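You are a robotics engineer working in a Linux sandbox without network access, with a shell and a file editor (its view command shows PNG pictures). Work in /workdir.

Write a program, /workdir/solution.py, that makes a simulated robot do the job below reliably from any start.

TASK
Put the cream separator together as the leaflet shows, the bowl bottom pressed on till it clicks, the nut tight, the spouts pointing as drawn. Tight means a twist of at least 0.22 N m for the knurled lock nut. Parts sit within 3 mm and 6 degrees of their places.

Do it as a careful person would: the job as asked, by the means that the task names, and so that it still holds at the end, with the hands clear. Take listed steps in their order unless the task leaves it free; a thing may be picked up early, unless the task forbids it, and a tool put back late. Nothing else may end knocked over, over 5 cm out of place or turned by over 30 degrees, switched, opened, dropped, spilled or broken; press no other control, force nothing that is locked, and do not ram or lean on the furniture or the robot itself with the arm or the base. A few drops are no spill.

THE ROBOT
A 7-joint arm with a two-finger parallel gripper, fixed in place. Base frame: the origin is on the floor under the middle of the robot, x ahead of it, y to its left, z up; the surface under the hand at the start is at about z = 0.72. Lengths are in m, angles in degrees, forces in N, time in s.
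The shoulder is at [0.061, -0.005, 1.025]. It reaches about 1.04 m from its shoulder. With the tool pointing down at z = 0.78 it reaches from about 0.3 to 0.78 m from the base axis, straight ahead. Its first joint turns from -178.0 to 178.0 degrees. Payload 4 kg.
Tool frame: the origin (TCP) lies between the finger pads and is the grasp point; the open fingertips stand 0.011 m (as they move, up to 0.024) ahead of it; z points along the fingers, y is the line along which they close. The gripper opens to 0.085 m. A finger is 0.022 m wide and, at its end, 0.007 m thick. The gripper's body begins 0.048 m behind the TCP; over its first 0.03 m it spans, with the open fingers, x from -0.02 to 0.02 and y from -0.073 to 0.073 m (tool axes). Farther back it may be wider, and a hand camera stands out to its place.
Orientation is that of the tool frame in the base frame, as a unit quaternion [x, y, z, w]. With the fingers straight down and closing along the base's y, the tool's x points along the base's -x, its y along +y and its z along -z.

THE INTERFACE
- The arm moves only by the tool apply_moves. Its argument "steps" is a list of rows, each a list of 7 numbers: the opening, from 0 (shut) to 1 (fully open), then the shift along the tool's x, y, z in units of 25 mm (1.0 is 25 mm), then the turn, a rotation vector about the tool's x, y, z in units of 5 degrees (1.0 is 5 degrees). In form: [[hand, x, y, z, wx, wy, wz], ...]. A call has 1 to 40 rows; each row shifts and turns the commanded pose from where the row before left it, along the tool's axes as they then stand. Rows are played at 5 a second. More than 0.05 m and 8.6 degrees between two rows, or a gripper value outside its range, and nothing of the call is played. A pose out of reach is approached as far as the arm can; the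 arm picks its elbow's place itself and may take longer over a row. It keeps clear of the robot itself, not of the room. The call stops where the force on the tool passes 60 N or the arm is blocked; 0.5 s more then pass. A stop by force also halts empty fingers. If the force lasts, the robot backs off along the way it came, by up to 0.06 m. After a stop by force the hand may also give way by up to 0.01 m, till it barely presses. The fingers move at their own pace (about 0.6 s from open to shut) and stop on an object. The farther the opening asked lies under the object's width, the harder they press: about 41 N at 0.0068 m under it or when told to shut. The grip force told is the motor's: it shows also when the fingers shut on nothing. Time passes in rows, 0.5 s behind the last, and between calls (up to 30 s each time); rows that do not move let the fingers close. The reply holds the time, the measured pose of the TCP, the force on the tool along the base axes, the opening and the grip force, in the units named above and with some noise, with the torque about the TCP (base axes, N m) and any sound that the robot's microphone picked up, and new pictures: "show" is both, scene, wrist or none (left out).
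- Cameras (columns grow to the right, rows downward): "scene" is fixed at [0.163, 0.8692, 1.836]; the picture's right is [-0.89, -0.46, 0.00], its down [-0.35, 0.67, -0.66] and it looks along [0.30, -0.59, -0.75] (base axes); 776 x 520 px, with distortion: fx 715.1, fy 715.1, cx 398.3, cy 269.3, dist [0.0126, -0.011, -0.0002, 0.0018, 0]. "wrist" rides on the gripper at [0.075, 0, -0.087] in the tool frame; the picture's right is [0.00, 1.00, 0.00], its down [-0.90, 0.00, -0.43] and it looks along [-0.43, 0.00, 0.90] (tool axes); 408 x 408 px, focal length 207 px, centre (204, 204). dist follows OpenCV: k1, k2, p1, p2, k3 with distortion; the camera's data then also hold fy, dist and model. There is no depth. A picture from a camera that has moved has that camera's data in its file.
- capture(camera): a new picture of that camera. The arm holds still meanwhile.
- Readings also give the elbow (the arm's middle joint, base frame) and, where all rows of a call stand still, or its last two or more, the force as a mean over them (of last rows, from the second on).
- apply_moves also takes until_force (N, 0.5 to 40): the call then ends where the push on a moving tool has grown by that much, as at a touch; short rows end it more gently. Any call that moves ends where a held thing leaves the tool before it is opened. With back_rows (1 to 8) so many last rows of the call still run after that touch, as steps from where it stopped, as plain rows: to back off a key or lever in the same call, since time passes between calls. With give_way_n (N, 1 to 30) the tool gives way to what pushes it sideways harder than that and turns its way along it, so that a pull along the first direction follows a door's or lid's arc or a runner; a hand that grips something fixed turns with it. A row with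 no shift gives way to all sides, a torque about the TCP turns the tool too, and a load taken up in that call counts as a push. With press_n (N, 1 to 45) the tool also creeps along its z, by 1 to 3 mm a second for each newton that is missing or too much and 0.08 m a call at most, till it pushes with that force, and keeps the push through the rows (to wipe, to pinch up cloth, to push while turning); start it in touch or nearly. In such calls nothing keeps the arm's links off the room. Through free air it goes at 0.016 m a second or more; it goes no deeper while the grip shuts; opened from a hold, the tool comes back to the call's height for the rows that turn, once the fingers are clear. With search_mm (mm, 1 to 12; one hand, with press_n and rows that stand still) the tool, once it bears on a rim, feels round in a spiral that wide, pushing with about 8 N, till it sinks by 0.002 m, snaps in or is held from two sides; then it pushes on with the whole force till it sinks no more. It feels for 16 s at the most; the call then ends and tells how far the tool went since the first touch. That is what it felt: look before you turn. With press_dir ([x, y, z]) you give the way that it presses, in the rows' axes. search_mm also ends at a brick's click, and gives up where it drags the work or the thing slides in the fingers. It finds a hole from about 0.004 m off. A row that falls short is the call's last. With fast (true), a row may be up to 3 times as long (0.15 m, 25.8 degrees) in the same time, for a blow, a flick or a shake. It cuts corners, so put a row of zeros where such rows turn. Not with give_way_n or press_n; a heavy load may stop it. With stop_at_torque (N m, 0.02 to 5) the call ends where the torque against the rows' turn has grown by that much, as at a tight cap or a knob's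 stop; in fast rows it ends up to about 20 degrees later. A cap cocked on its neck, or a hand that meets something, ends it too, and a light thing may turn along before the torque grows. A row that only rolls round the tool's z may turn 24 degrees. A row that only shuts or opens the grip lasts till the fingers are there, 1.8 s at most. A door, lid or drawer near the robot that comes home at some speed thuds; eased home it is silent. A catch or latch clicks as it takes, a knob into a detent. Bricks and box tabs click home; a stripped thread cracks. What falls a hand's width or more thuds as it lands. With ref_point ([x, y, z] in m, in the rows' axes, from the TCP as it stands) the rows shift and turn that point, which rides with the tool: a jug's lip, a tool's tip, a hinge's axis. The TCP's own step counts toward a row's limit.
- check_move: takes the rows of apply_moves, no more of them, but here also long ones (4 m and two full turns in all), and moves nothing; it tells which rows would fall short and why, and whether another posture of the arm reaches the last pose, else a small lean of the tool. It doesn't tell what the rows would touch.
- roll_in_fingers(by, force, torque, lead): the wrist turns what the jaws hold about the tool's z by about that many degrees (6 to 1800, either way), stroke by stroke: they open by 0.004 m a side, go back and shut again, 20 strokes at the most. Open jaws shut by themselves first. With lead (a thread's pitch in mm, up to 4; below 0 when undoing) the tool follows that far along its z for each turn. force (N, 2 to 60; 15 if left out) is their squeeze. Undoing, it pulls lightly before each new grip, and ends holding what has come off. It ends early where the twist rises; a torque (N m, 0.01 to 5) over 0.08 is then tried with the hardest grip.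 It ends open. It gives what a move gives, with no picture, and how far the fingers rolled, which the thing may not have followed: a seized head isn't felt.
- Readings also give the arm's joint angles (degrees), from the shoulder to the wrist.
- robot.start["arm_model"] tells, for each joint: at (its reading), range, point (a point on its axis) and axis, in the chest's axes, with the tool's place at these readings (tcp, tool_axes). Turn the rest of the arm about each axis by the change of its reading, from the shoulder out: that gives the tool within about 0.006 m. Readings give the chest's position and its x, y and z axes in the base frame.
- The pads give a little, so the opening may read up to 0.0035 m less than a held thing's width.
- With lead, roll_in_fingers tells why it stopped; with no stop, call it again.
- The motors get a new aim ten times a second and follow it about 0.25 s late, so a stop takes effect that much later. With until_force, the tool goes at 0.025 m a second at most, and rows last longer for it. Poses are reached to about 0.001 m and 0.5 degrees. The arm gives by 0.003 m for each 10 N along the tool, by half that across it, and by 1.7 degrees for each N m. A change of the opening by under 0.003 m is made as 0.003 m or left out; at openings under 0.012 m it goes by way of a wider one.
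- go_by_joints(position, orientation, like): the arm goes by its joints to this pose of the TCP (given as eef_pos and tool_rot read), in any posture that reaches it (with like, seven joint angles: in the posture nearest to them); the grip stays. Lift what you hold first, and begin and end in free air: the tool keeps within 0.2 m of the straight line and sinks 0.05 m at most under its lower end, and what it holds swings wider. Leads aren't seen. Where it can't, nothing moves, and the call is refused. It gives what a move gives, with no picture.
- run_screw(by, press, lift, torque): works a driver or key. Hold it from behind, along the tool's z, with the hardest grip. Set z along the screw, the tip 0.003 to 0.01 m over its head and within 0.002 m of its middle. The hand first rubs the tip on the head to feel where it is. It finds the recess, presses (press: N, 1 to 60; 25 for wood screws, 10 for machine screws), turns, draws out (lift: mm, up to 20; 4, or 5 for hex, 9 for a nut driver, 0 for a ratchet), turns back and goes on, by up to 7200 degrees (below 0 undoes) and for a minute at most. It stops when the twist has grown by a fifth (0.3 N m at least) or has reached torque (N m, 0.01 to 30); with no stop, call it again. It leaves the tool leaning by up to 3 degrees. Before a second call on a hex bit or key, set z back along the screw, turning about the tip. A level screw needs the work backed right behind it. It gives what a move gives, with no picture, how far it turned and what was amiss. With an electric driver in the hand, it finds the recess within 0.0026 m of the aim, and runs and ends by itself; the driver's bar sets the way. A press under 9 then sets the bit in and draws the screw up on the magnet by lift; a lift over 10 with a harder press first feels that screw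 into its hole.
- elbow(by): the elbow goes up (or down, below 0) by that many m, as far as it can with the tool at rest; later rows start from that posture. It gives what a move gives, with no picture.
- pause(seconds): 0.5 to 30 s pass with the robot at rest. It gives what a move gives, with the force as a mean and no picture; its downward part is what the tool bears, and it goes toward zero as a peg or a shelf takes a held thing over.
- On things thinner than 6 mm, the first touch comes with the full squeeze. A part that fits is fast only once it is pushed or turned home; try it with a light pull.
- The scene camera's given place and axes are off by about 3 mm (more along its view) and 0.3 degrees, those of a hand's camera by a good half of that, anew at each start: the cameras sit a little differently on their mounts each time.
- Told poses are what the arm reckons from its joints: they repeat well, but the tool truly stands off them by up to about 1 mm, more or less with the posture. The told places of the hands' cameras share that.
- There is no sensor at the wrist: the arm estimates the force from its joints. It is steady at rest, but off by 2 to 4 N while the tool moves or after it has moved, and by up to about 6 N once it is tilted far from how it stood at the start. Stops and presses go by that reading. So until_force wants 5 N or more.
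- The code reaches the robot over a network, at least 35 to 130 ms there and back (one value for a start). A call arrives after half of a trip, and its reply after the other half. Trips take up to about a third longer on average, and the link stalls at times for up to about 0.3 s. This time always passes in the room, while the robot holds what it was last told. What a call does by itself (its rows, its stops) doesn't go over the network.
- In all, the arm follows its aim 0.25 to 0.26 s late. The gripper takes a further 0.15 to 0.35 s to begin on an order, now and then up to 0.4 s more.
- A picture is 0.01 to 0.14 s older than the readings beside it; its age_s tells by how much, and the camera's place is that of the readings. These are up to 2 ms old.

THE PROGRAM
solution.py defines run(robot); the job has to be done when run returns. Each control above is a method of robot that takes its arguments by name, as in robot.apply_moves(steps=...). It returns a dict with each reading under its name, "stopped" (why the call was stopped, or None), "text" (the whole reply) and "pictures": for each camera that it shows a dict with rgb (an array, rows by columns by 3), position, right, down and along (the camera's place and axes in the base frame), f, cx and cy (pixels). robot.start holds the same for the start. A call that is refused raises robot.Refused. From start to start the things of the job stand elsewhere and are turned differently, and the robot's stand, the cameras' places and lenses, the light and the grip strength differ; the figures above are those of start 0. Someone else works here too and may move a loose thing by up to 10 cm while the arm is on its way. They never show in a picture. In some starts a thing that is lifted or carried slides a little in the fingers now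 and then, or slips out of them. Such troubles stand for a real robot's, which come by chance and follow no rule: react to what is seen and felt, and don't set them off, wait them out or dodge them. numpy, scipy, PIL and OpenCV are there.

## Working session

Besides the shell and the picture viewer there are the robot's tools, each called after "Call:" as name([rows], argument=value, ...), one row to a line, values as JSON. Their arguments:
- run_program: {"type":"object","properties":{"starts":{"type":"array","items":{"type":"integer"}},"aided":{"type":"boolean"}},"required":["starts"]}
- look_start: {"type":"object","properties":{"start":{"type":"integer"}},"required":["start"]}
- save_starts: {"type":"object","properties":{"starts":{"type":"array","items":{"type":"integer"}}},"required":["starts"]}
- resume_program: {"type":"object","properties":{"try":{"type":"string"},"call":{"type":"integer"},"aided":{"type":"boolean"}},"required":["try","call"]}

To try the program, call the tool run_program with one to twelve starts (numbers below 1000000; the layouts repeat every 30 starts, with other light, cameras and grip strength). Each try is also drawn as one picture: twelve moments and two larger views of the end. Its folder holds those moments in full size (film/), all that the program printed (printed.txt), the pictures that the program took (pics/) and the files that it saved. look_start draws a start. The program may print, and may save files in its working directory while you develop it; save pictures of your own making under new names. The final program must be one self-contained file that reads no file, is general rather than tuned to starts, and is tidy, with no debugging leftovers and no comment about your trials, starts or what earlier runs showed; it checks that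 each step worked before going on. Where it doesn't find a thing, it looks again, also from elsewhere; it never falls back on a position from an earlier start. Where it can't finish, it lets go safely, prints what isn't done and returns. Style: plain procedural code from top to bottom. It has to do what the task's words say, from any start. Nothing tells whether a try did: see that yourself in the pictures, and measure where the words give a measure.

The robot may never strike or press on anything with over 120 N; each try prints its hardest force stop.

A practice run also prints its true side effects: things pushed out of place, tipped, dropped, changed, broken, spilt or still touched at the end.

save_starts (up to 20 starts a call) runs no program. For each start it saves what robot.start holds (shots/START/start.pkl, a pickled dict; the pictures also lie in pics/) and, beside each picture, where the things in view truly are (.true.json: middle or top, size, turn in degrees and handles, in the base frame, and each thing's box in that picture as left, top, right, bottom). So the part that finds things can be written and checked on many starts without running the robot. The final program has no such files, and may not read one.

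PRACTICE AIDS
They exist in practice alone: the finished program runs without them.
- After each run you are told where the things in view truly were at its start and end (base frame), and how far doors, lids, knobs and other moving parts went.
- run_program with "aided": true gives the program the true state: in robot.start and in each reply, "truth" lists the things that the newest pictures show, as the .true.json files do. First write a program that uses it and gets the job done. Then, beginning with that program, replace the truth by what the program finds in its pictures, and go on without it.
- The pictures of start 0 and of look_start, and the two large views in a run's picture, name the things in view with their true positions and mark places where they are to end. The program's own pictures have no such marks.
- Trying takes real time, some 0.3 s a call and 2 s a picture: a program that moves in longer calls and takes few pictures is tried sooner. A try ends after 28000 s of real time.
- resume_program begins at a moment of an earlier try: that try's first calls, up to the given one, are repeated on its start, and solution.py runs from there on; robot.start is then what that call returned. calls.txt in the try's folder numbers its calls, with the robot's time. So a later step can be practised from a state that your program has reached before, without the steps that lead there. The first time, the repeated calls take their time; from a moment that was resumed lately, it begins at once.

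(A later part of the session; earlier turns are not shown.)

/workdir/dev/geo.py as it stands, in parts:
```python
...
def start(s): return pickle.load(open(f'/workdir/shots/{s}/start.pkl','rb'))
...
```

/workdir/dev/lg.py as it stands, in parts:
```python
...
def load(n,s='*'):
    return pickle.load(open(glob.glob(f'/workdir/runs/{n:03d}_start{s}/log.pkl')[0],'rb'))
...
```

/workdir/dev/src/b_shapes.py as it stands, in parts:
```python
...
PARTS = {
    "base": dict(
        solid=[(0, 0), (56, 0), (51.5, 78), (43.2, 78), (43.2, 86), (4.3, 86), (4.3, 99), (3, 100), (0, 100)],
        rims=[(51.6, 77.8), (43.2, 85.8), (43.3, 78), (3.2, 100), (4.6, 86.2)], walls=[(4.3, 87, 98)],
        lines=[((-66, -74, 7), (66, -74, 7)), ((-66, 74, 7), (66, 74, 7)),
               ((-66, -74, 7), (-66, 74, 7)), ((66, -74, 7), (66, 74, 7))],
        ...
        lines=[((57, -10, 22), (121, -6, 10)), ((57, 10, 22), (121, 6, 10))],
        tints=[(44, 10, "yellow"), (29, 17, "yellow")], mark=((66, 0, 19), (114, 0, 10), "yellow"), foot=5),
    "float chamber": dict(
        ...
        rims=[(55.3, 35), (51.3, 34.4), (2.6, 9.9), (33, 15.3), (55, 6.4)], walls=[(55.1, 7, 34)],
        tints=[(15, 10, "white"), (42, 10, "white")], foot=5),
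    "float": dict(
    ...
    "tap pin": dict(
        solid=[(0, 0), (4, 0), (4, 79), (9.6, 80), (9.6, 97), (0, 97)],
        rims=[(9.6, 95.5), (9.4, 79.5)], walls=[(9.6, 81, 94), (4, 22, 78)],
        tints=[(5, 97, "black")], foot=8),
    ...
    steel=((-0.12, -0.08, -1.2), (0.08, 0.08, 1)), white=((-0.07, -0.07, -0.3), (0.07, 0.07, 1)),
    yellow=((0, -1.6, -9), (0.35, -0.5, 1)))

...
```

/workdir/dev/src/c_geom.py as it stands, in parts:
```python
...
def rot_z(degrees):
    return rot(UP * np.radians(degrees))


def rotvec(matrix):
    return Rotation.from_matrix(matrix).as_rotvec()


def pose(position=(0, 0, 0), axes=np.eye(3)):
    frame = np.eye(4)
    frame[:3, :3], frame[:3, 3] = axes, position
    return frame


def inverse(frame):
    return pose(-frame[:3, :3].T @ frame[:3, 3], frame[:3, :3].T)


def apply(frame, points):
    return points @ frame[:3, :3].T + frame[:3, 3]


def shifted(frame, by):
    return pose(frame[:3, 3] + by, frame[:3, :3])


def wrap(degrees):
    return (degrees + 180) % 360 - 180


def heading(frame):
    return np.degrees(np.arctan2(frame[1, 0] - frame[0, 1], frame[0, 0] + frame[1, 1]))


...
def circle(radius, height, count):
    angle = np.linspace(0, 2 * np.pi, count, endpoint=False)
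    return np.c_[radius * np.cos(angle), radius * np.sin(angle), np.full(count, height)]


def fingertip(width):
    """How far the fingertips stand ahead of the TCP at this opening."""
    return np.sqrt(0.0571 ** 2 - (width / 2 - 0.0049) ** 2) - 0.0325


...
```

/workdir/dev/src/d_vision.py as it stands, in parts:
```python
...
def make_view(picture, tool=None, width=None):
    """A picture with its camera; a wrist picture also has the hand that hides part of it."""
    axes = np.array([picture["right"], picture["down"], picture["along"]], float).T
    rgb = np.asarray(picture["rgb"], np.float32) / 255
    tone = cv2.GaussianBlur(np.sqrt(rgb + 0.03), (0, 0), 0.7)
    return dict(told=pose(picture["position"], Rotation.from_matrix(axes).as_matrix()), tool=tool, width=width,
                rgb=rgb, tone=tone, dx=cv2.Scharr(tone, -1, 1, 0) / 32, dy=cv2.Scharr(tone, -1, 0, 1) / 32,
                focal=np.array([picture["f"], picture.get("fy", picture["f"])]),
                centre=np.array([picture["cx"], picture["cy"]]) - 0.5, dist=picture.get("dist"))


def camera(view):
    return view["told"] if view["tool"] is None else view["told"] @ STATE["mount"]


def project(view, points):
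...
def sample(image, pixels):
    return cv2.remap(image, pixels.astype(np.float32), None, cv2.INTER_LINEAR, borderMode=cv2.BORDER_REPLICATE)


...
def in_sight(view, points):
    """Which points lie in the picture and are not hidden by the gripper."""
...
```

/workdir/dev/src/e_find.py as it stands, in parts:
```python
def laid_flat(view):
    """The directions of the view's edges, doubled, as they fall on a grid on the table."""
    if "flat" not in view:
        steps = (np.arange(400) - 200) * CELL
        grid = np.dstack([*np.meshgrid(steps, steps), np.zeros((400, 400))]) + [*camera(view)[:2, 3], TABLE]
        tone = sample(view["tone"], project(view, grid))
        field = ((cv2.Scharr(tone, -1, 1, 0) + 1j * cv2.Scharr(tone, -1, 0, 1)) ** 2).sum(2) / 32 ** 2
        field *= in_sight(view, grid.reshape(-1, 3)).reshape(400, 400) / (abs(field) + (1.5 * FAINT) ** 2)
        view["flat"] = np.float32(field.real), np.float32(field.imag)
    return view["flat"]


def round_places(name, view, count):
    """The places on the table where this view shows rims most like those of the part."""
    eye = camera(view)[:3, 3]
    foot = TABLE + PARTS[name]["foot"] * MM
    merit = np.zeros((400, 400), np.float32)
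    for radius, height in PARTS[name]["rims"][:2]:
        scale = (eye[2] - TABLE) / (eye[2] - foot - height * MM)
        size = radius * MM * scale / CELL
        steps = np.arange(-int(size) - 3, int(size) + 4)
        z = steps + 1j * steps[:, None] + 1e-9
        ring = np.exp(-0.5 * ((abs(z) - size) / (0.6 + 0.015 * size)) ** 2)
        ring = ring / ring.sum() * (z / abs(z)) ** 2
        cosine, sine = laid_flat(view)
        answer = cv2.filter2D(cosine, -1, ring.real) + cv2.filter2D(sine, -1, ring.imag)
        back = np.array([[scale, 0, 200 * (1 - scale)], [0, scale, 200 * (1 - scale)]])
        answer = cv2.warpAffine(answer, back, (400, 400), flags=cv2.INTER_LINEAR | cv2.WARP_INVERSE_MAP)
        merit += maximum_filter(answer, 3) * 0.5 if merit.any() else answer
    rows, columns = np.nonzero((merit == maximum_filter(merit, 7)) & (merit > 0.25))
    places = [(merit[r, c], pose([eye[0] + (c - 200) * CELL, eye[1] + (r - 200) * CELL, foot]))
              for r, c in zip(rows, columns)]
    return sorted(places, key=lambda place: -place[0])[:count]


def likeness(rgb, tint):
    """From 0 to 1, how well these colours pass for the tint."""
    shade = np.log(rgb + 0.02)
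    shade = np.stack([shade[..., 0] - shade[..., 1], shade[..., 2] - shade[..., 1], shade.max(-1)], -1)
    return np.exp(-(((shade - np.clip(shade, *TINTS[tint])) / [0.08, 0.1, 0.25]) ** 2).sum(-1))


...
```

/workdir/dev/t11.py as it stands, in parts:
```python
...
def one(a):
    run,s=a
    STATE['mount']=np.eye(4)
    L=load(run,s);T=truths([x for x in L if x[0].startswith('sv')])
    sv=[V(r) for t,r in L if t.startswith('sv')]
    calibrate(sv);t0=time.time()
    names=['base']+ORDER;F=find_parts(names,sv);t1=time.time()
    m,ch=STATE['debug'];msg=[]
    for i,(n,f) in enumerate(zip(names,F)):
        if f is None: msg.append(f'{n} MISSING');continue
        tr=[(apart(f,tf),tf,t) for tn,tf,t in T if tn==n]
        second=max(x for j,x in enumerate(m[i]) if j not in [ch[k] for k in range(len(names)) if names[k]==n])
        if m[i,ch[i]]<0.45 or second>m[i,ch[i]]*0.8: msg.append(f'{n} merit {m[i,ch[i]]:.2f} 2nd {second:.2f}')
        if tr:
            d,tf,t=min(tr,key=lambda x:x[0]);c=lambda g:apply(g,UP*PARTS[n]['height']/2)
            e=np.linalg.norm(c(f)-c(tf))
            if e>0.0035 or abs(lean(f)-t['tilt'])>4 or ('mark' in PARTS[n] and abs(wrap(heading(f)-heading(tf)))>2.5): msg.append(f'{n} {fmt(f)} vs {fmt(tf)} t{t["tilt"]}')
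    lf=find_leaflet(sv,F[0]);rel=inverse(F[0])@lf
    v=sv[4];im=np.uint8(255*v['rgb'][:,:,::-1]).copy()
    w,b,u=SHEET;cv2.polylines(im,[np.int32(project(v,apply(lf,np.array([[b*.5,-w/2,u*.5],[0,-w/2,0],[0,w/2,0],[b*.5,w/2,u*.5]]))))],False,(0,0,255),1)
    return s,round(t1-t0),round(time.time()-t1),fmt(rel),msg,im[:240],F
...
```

View /workdir/dev/m1.png

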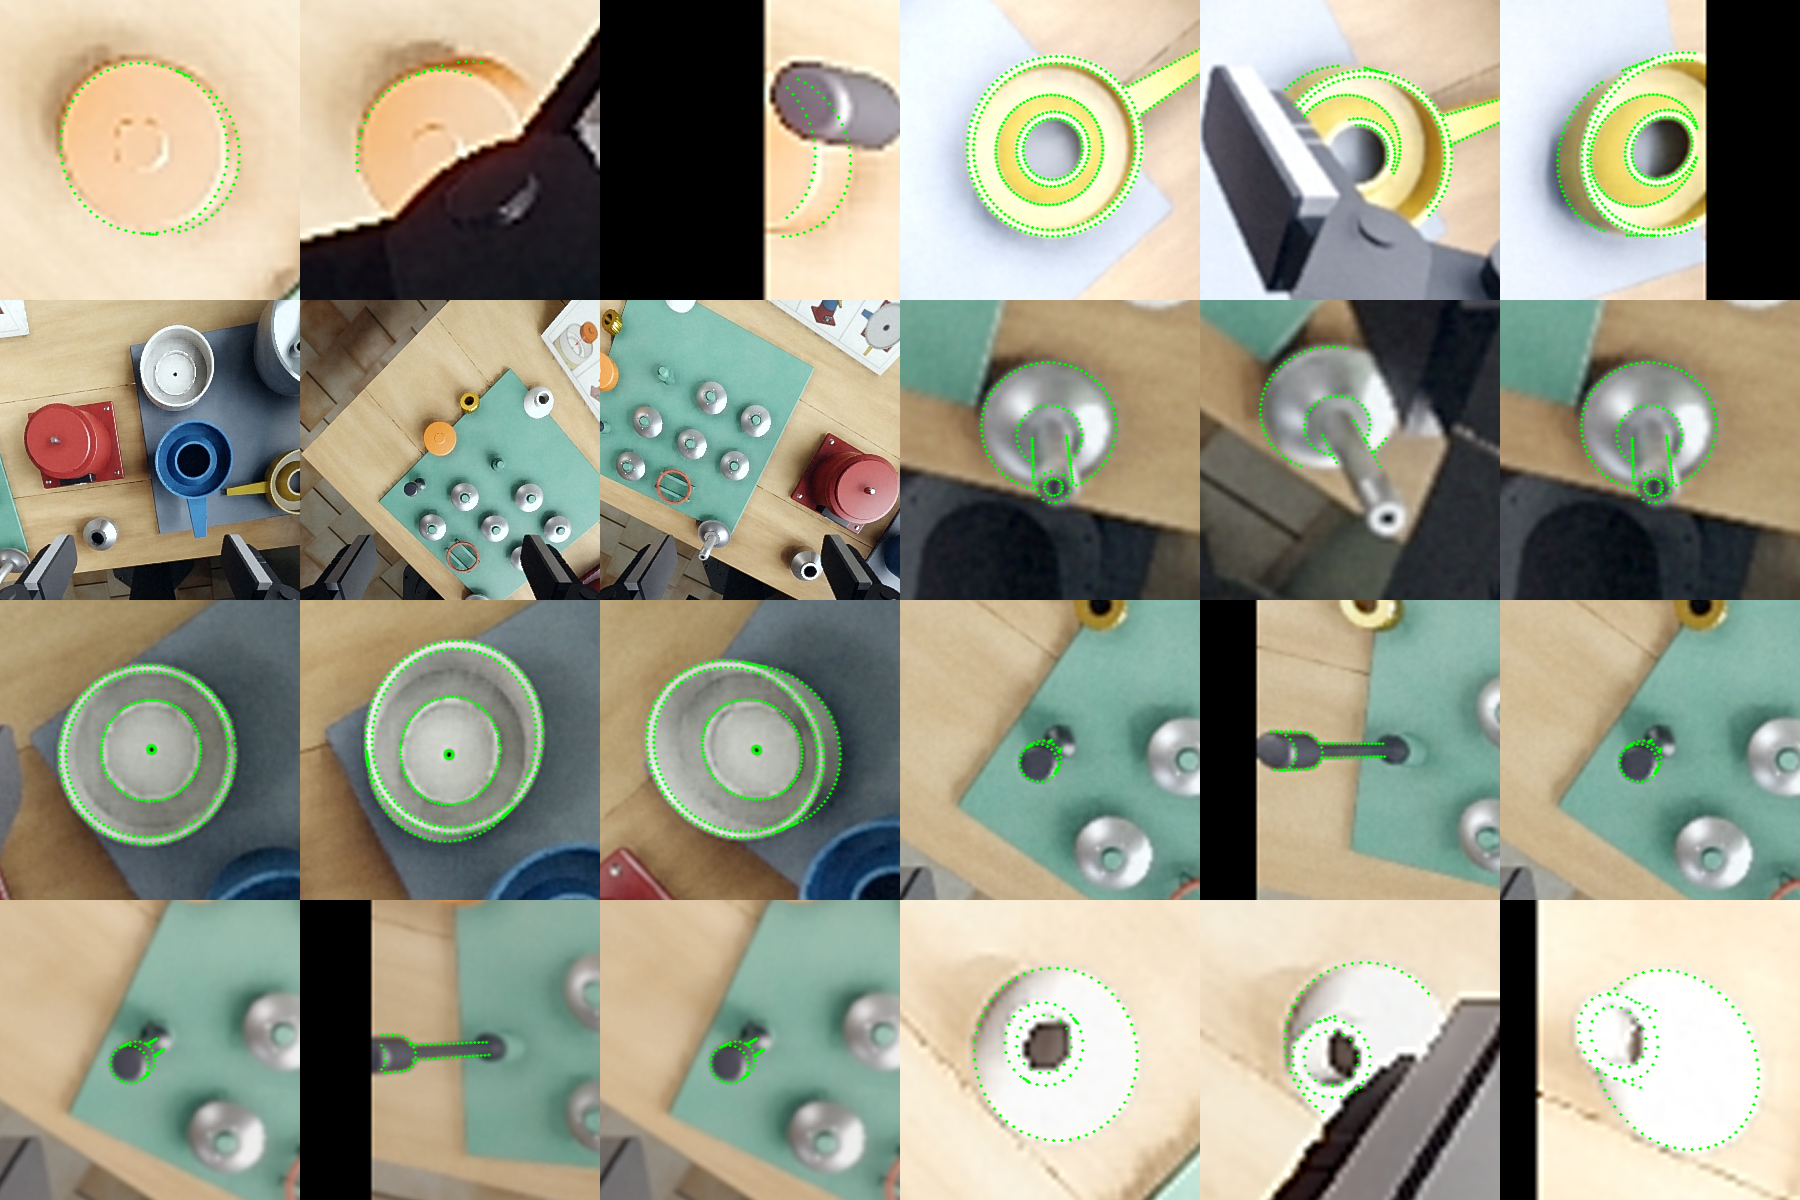

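```bash
cd /workdir/dev; python3 - <<'E'
s=open('src/b_shapes.py').read()
s=s.replace('tints=[(44, 10, "yellow"), (29, 17, "yellow")]','tints=[(29, 17, "yellow")]')
s=s.replace('tints=[(15, 10, "white"), (42, 10, "white")]','tints=[(15, 10, "steel")]')
s=s.replace('''solid=[(0, 0), (4, 0), (4, 79), (9.6, 80), (9.6, 97), (0, 97)],
        rims=[(9.6, 95.5), (9.4, 79.5)]''','''solid=[(0, 0), (4, 0), (4, 13), (9.6, 13), (9.6, 16), (4, 21), (4, 79), (9.6, 80), (9.6, 97), (0, 97)],
        rims=[(9.6, 95.5), (9.4, 79.5), (9.8, 15)]''')
s=s.replace('yellow=((0, -1.6, -9), (0.35, -0.5, 1))','yellow=((0, -1.6, -9), (0.35, -0.35, 1))')
open('src/b_shapes.py','w').write(s)
s=open('src/d_vision.py').read()
s=s.replace('np.sqrt(rgb + 0.03), (0, 0), 0.7)','0.7 * np.arcsin(np.sqrt(0.04 + 0.92 * rgb)), (0, 0), 0.7)')
open('src/d_vision.py','w').write(s)
s=open('src/e_find.py').read()
a=s.index('def laid_flat');b=s.index('def likeness')
s=s[:a]+'''def laid_flat(view):
    """The view's colours and its edge directions, doubled, as they fall on a grid on the table."""
    if "flat" not in view:
        steps = (np.arange(400) - 200) * CELL
        grid = np.dstack([*np.meshgrid(steps, steps), np.zeros((400, 400))]) + [*camera(view)[:2, 3], TABLE]
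        pixels = project(view, grid)
        tone = sample(view["tone"], pixels)
        field = ((cv2.Scharr(tone, -1, 1, 0) + 1j * cv2.Scharr(tone, -1, 0, 1)) ** 2).sum(2) / 32 ** 2
        field *= in_sight(view, grid.reshape(-1, 3)).reshape(400, 400) / (abs(field) + (1.5 * FAINT) ** 2)
        view["flat"] = sample(view["rgb"], pixels), np.float32(field.real), np.float32(field.imag)
    return view["flat"]


def ring_answer(view, radius, height, tint=None):
    """For each cell of the grid, how much the view shows a rim, or a tint, on a circle around it."""
    eye = camera(view)[2, 3]
    scale = (eye - TABLE) / (eye - height)
    size = radius * scale / CELL
    steps = np.arange(-int(size) - 3, int(size) + 4)
    z = steps + 1j * steps[:, None] + 1e-9
    ring = np.exp(-0.5 * ((abs(z) - size) / (0.6 + 0.015 * size)) ** 2)
    ring, doubled = ring / ring.sum(), (z / abs(z)) ** 2
    rgb, cosine, sine = laid_flat(view)
    if tint:
        answer = cv2.filter2D(np.float32(likeness(rgb, tint)), -1, ring)
    else:
        answer = cv2.filter2D(cosine, -1, ring * doubled.real) + cv2.filter2D(sine, -1, ring * doubled.imag)
    back = np.array([[scale, 0, 200 * (1 - scale)], [0, scale, 200 * (1 - scale)]])
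    return cv2.warpAffine(answer, back, (400, 400), flags=cv2.INTER_LINEAR | cv2.WARP_INVERSE_MAP)


def round_places(name, view, count):
    """The places on the table where this view shows rims and a colour most like those of the part."""
    part = PARTS[name]
    foot = TABLE + part["foot"] * MM
    if camera(view)[2, 3] < foot + part["height"] + 0.05:
        return []
    first, second, tinted = (ring_answer(view, radius * MM, foot + height * MM, *tint)
                             for radius, height, *tint in part["rims"][:2] + part["tints"][:1])
    merit = (first + 0.5 * maximum_filter(second, 3)) * (0.4 + 0.6 * np.minimum(1.5 * tinted, 1))
    rows, columns = np.nonzero((merit == maximum_filter(merit, 7)) & (merit > 0.2))
    x, y, _ = camera(view)[:3, 3]
    places = [(merit[r, c], pose([x + (c - 200) * CELL, y + (r - 200) * CELL, foot])) for r, c in zip(rows, columns)]
    return sorted(places, key=lambda place: -place[0])[:count]


'''+s[b:]
open('src/e_find.py','w').write(s)
E
sed -i "s/lf=find_leaflet(sv,F\[0\])/lf=F[0]/; s/>4 or/>9 or/" t11.py
time OMP_NUM_THREADS=1 OPENBLAS_NUM_THREADS=1 python3 t11.py | cut -d'[' -f1,2 ; python3 -c "
import pickle;s=pickle.load(open('/workdir/shots/0/start.pkl','rb'));print(s['arm_model'])
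for k in range(30): s=pickle.load(open(f'/workdir/shots/{k}/start.pkl','rb'));print(s['eef_pos'],s['joint angles'][2::2],s['chest position'][2],end='; ')"
```

```text
(0, 17, 0, '(0.0,0.0,0.0) l0.0 h0.0', [])
(1, 16, 0, '(0.0,0.0,0.0) l0.0 h0.0', ['bowl bottom merit 0.42 2nd 0.27', 'top disc merit 0.66 2nd 0.54'])
(2, 17, 0, '(0.0,0.0,0.0) l0.0 h0.0', ['rubber ring (377.9,278.5,731.0) l0.5 h0.0 vs (378.0,278.0,735.0) l0.0 h-180.0 t0', 'top disc merit 0.52 2nd 0.52'])
(3, 16, 0, '(0.0,0.0,0.0) l0.0 h0.0', ['cream spout (419.4,-395.2,728.1) l9.1 h-30.7 vs (419.8,-397.9,725.5) l0.0 h-157.0 t9'])
(4, 15, 0, '(0.0,0.0,0.0) l0.0 h0.0', [])
(5, 16, 0, '(0.0,0.0,0.0) l0.0 h0.0', ['top disc merit 0.62 2nd 0.51'])
(6, 17, 0, '(0.0,0.0,0.0) l0.0 h0.0', ['float chamber merit 0.45 2nd 0.30', 'float (558.2,485.1,720.8) l5.5 h-0.0 vs (558.0,485.0,724.5) l0.0 h81.0 t11'])
(8, 16, 0, '(0.0,0.0,0.0) l0.0 h0.0', ['bowl bottom MISSING'])
(10, 16, 0, '(0.0,0.0,0.0) l0.0 h0.0', ['cream spout (563.8,-483.7,728.1) l5.7 h-109.6 vs (562.5,-486.5,723.5) l0.0 h-110.0 t5'])
(12, 16, 0, '(0.0,0.0,0.0) l0.0 h0.0', ['top disc merit 0.50 2nd 0.48'])
(13, 16, 0, '(0.0,0.0,0.0) l0.0 h0.0', ['top disc merit 0.58 2nd 0.48', 'cream spout (694.5,-96.9,731.1) l0.2 h-176.9 vs (694.5,-97.2,726.5) l0.0 h-177.0 t0'])
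(14, 16, 0, '(0.0,0.0,0.0) l0.0 h0.0', ['top disc merit 0.52 2nd 0.42', 'cream spout (545.0,-428.4,728.0) l4.9 h-108.8 vs (543.9,-428.3,724.5) l0.0 h-109.0 t6'])
{'at': [15.5, 27.22, -23.96, 71.81, 10.78, 83.13, 141.59], 'range': [[-175.0, 175.0], [-126.0, 126.0], [-175.0, 175.0], [2.0, 145.0], [-175.0, 175.0], [-117.0, 117.0], [-175.0, 175.0]], 'point': [[0.06, 0.0, -0.1284], [0.0614, -0.0052, 0.0], [0.1559, 0.0144, 0.1871], [0.2448, 0.0451, 0.3753], [0.4033, 0.1786, 0.3516], [0.4856, 0.244, 0.339], [0.4855, 0.2442, 0.1715]], 'axis': [[0.0, 0.0, 1.0], [-0.2673, 0.9636, 0.0], [-0.4408, -0.1223, -0.8892], [-0.5923, 0.784, 0.1858], [-0.7784, -0.6163, 0.1195], [-0.6208, 0.784, 0.0002], [0.0, -0.0002, 1.0]], 'slides': [False, False, False, False, False, False, False], 'tcp': [0.4855, 0.2442, 0.0295], 'tool_axes': [[-1.0, 0.0007, 0.0], [0.0007, 1.0, 0.0002], [0.0, 0.0002, -1.0]]}
[0.4856, 0.244, 1.0542] [-24.0, 10.8, 141.6] 1.0249; [0.3203, 0.3303, 1.0977] [2.7, -0.6, 129.0] 1.0249; [0.4491, -0.0997, 1.0752] [39.3, -8.8, -155.8] 1.0249; [0.4482, -0.0366, 1.0375] [98.7, -38.7, -130.1] 1.0248; [0.4496, 0.0971, 1.0909] [-71.4, 24.4, 141.8] 1.0248; [0.4917, -0.0898, 1.0829] [31.3, -9.7, -158.8] 1.0248; [0.4821, 0.2503, 0.9957] [-21.7, 10.7, 140.5] 1.0249; [0.4557, 0.062, 1.0972] [-77.0, 27.6, 143.6] 1.0249; [0.4429, -0.1218, 1.0587] [42.3, -10.1, -151.1] 1.0247; [0.4888, 0.2137, 1.0256] [-30.4, 13.8, 141.9] 1.0248; [0.4653, 0.2806, 1.0333] [-11.3, 5.1, 141.2] 1.0248; [0.3569, 0.2915, 1.0503] [-4.3, 1.1, 134.5] 1.0248; [0.2784, 0.3657, 1.0945] [1.7, -0.4, 121.5] 1.0248; [0.5178, 0.0328, 1.0069] [-56.0, 27.4, 151.9] 1.0247; [0.2742, 0.3693, 0.9933] [-2.2, 0.8, 119.5] 1.0247; [0.313, 0.3375, 1.0609] [-0.9, 0.2, 126.9] 1.0248; [0.1937, 0.417, 1.029] [-1.0, 0.3, 107.6] 1.0248; [0.4429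, -0.2118, 1.0896] [41.5, -12.7, -138.6] 1.0248; [0.2443, 0.3894, 0.9886] [-1.3, 0.5, 115.0] 1.0248; [0.4226, 0.181, 1.0741] [-40.3, 11.1, 142.6] 1.0248; [0.448, 0.1029, 1.0865] [-69.4, 23.5, 141.8] 1.0248; [0.4486, 0.1015, 1.0928] [-69.4, 23.3, 142.2] 1.0249; [0.5383, -0.0739, 1.0144] [37.4, -16.9, -156.4] 1.0248; [0.4596, 0.0108, 1.0667] [-74.3, 27.2, 151.1] 1.0247; [0.3072, 0.342, 1.0111] [-0.3, 0.1, 126.0] 1.0248; [0.4708, 0.2507, 1.0598] [-22.4, 9.5, 140.8] 1.0248; [0.386, 0.2758, 0.9897] [-12.3, 4.5, 135.5] 1.0247; [0.4818, 0.0801, 1.046] [-63.4, 26.0, 144.9] 1.025; [0.3624, 0.2596, 1.0] [-13.9, 4.0, 135.4] 1.0246; [0.4172, 0.1932, 1.0751] [-39.3, 10.8, 140.8] 1.0246; 
real	1m39.397s
user	3m11.917s
sys	0m1.756s
```

```bash
cd /workdir/dev; cat > src/f_arm.py <<'E'
def arm_at(angles):
    """The tool's pose at these joint angles, and a point on each joint's axis with that axis."""
    model = STATE["robot"].start["arm_model"]
    frame, points, axes = pose(STATE["reading"]["chest position"]), [], []
    for angle, at, point, axis in zip(angles, model["at"], np.array(model["point"]), np.array(model["axis"])):
        points.append(apply(frame, point))
        axes.append(frame[:3, :3] @ axis)
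        turn = rot(axis / np.linalg.norm(axis) * np.radians(angle - at))
        frame = frame @ pose(point - turn @ point, turn)
    return frame @ pose(model["tcp"], np.transpose(model["tool_axes"])), np.array(points), np.array(axes)


def joints_for(target):
    """Joint angles that reach this pose with the elbow up, or None."""
    reach = np.linalg.norm(apply(target, -WRIST * UP) - SHOULDER)
    if not 0.27 < reach < 0.722:
        return None
    angles = np.array([bearing(target), 35, 0, 75, 0, 65, wrap(heading(target @ DOWN) - bearing(target))])
    for _ in range(40):
        frame, points, axes = arm_at(angles)
        error = np.r_[target[:3, 3] - frame[:3, 3], 0.3 * rotvec(target[:3, :3] @ frame[:3, :3].T)]
        if np.linalg.norm(error) < 3e-4:
            angles = wrap(angles)
            low, high = np.transpose(STATE["robot"].start["arm_model"]["range"])
            return angles if (angles > low + 4).all() and (angles < high - 4).all() else None
        slope = np.r_[np.cross(axes, frame[:3, 3] - points).T, 0.3 * axes.T] * [1, 1, 0, 1, 1, 1, 1]
        step = np.degrees(slope.T @ np.linalg.solve(slope @ slope.T + 1e-4 * np.eye(6), error))
        angles = angles + step * min(1, 25 / abs(step).max())
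    return None


def bearing(frame):
    """The direction in which the shoulder sees this place."""
    return np.degrees(np.arctan2(frame[1, 3] - SHOULDER[1], frame[0, 3] - SHOULDER[0]))


def hand_over(place, tilt=0, turn=0):
    """The tool at this place with the camera on its outer side, leaning outward and turned by so much."""
    return pose(place, rot_z(bearing(pose(place))) @ rot([0, -np.radians(tilt), 0]) @ rot_z(turn)) @ DOWN


def in_reach(frame):
    """The same pose, drawn in towards the shoulder or pushed out from it as far as the arm needs."""
    outward = rot_z(bearing(frame))[:, 0]
    for shift in sorted(np.arange(-0.3, 0.15, 0.02), key=abs):
        if joints_for(shifted(frame, outward * shift)) is not None:
            return shifted(frame, outward * shift)
    return None


def hand_balls(width):
    """Balls (x, y, z, radius) in the tool frame that fill the fingers, the gripper, its camera and the wrist."""
    tip, gap = fingertip(width) / MM, width / 2 / MM
    finger = [(x, gap + 3.7, tip - back, 4) for x in (-7.5, 0, 7.5) for back in (3.7, 11, 19)]
    finger += [(x, gap + 8, tip - 30, 8) for x in (-4, 4)]
    finger += [(0, gap + 19, tip - 46, 14), (0, 0.55 * gap + 36, tip - 65, 14), (0, 50, -82, 18)]
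    body = [(0, 0, -88, 38), (0, 0, -125, 42), (80, 0, -97, 34), (45, 0, -128, 30)]
    body += [(0, 0, z, 48) for z in (-170, -210, -250, -290)]
    return np.array(finger + [(x, -y, z, r) for x, y, z, r in finger] + body) * MM


def part_balls(name, grip):
    """Small balls in the tool frame around a part that the hand holds."""
    rings = [circle(radius, height, 16) + [x, 0, 0] for x, radius, low, high in PARTS[name]["bulk"]
             for height in (low, (low + high) / 2, high)]
    points = apply(grip, np.vstack(rings) * MM)
    return np.c_[points, np.full(len(points), MM)]


def clearance(tools, balls, skip=()):
    """How near these balls come to the leaflet, the wall and the things, at each of these poses of the tool."""
    tools = np.asarray(tools)
    centres = np.einsum("pij,nj->pni", tools[:, :3, :3], balls[:, :3]) + tools[:, None, :3, 3]
    gap = np.where(balls[:, 3] > 0.01, centres[..., 2] - TABLE - TRAY, 1.0)
    for thing in STATE["things"]:
        if thing["frame"] is not None and not any(thing is other for other in skip):
            x, y, z = np.moveaxis(apply(inverse(thing["frame"]), centres), 2, 0) / MM
            for offset, radius, low, high in PARTS[thing["name"]]["bulk"]:
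                out, over = np.hypot(x - offset, y) - radius, np.maximum(low - z, z - high)
                distance = np.hypot(np.maximum(out, 0), np.maximum(over, 0)) + np.minimum(np.maximum(out, over), 0)
                gap = np.minimum(gap, distance * MM)
    if STATE["leaflet"] is not None:
        width, back, up = SHEET
        x, y, z = np.moveaxis(apply(inverse(STATE["leaflet"]), centres), 2, 0)
        gap = np.minimum(gap, np.max([(z * back - x * up) / np.hypot(back, up), abs(y) - width / 2, z - up], 0) - 0.008)
        gap = np.minimum(gap, WALL - apply(inverse(STATE["table"]), centres)[..., 1])
    return (gap - balls[:, 3]).min(1)


def call(control, **arguments):
    """Uses one of the robot's controls and keeps its reading."""
    STATE["reading"] = getattr(STATE["robot"], control)(**arguments)
    return STATE["reading"]


def tool():
    return pose(STATE["reading"]["eef_pos"], Rotation.from_quat(STATE["reading"]["tool_rot"]).as_matrix())


def look():
    picture = call("capture", camera="wrist")["pictures"]["wrist"]
    return make_view(picture, tool(), STATE["reading"]["width"])


def set_opening(width):
    STATE["opening"] = float(np.clip(width / SPAN, 0, 1))
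    return call("apply_moves", steps=[[STATE["opening"], 0, 0, 0, 0, 0, 0]] * 2)


def move(target, pace=0.03, **options):
    """Goes straight to this pose in rows of at most this length; tells why it was stopped, or None."""
    start = tool()
    way, turn = target[:3, 3] - start[:3, 3], rotvec(start[:3, :3].T @ target[:3, :3])
    count = int(min(max(np.linalg.norm(way) / pace, np.degrees(np.linalg.norm(turn)) / 6), 39)) + 1
    rows = [[STATE["opening"], *(way @ start[:3, :3] @ rot(turn * i / count) / count / 0.025),
             *(np.degrees(turn) / count / 5)] for i in range(count)]
    return call("apply_moves", steps=np.array(rows).tolist(), **options)["stopped"]


def swing(target, angles):
    orientation = Rotation.from_matrix(target[:3, :3]).as_quat()
    return call("go_by_joints", position=target[:3, 3].tolist(), orientation=orientation.tolist(),
                like=angles.tolist())["stopped"]


def travel(target):
    """Goes to a pose in free air by the lowest way that is clear; tells why it was stopped, or None."""
    held = STATE["held"]
    balls, skip = hand_balls(STATE["reading"]["width"]), []
    if held:
        balls, skip = np.vstack([balls, part_balls(held["name"], STATE["grip"])]), [held]
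    start, ways = tool(), []
    enough = min(0.025, *(clearance([start, target], balls, skip) - 0.002))
    for height in (0, 0.9, 0.96, 1.02, 1.08, 1.14, 1.2):
        stops = [in_reach(shifted(end, UP * (height - end[2, 3]))) for end in (start, target)
                 if height > end[2, 3] + 0.01] + [target]
        angles = [None if stop is None else joints_for(stop) for stop in stops]
        if all(a is not None for a in angles):
            legs = zip([STATE["reading"]["joint angles"]] + angles, angles)
            path = [arm_at(q)[0] for a, b in legs for q in np.linspace(a, b, 25)[1:]]
            ways.append((clearance(path, balls, skip).min(), stops, angles))
            if ways[-1][0] > enough:
                break
    gap, stops, angles = max(ways, key=lambda way: way[0], default=(-1, [], []))
    if gap < min(enough, 0.003) - 0.003:
        return "no clear way"
    for stop, like in zip(stops, angles):
        stopped = swing(stop, like)
        if stopped:
            return stopped
    return None
E
cat > src/a_head.py <<'E'
"""Assembles the cream separator as its leaflet shows.

Every part is described by its turned profile. The parts are found by fitting
their edges to pictures, taken in the order of the leaflet, measured in the
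hand, set down by feel, and checked in their seats before the next one follows.
"""
import cv2
import numpy as np
from scipy.ndimage import maximum_filter
from scipy.optimize import linear_sum_assignment
from scipy.spatial.transform import Rotation

MM = 0.001
UP = np.array([0.0, 0.0, 1.0])
DOWN = np.diag([1.0, -1.0, -1.0, 1.0])          # turns an upright frame into a tool that points down
TABLE = 0.72                                    # height of the table
TRAY = 0.007                                    # thickness of the mats
WALL = 0.6                                      # how far the wall's curtain is to the right of the base
SHOULDER = np.array([0.061, -0.005, 1.025])
WRIST = 0.31                                    # from the TCP back to the wrist
SPAN = 0.085                                    # the gripper's full opening
CELL = 0.002                                    # mesh of the grid on which parts are searched for
FAINT = 0.01                                    # slope of brightness at which an edge begins to count

STATE = {}

E
python3 - <<'E'
import pickle,numpy as np
m=pickle.load(open('/workdir/shots/0/start.pkl','rb'))['arm_model'];p=np.array(m['point'])
print(np.linalg.norm(p[3]-p[1]),np.linalg.norm(p[5]-p[3]),np.linalg.norm(p[5]-m['tcp']))
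E
```

```text
0.4207323852521933 0.31442573049927064 0.30950008077543373
```

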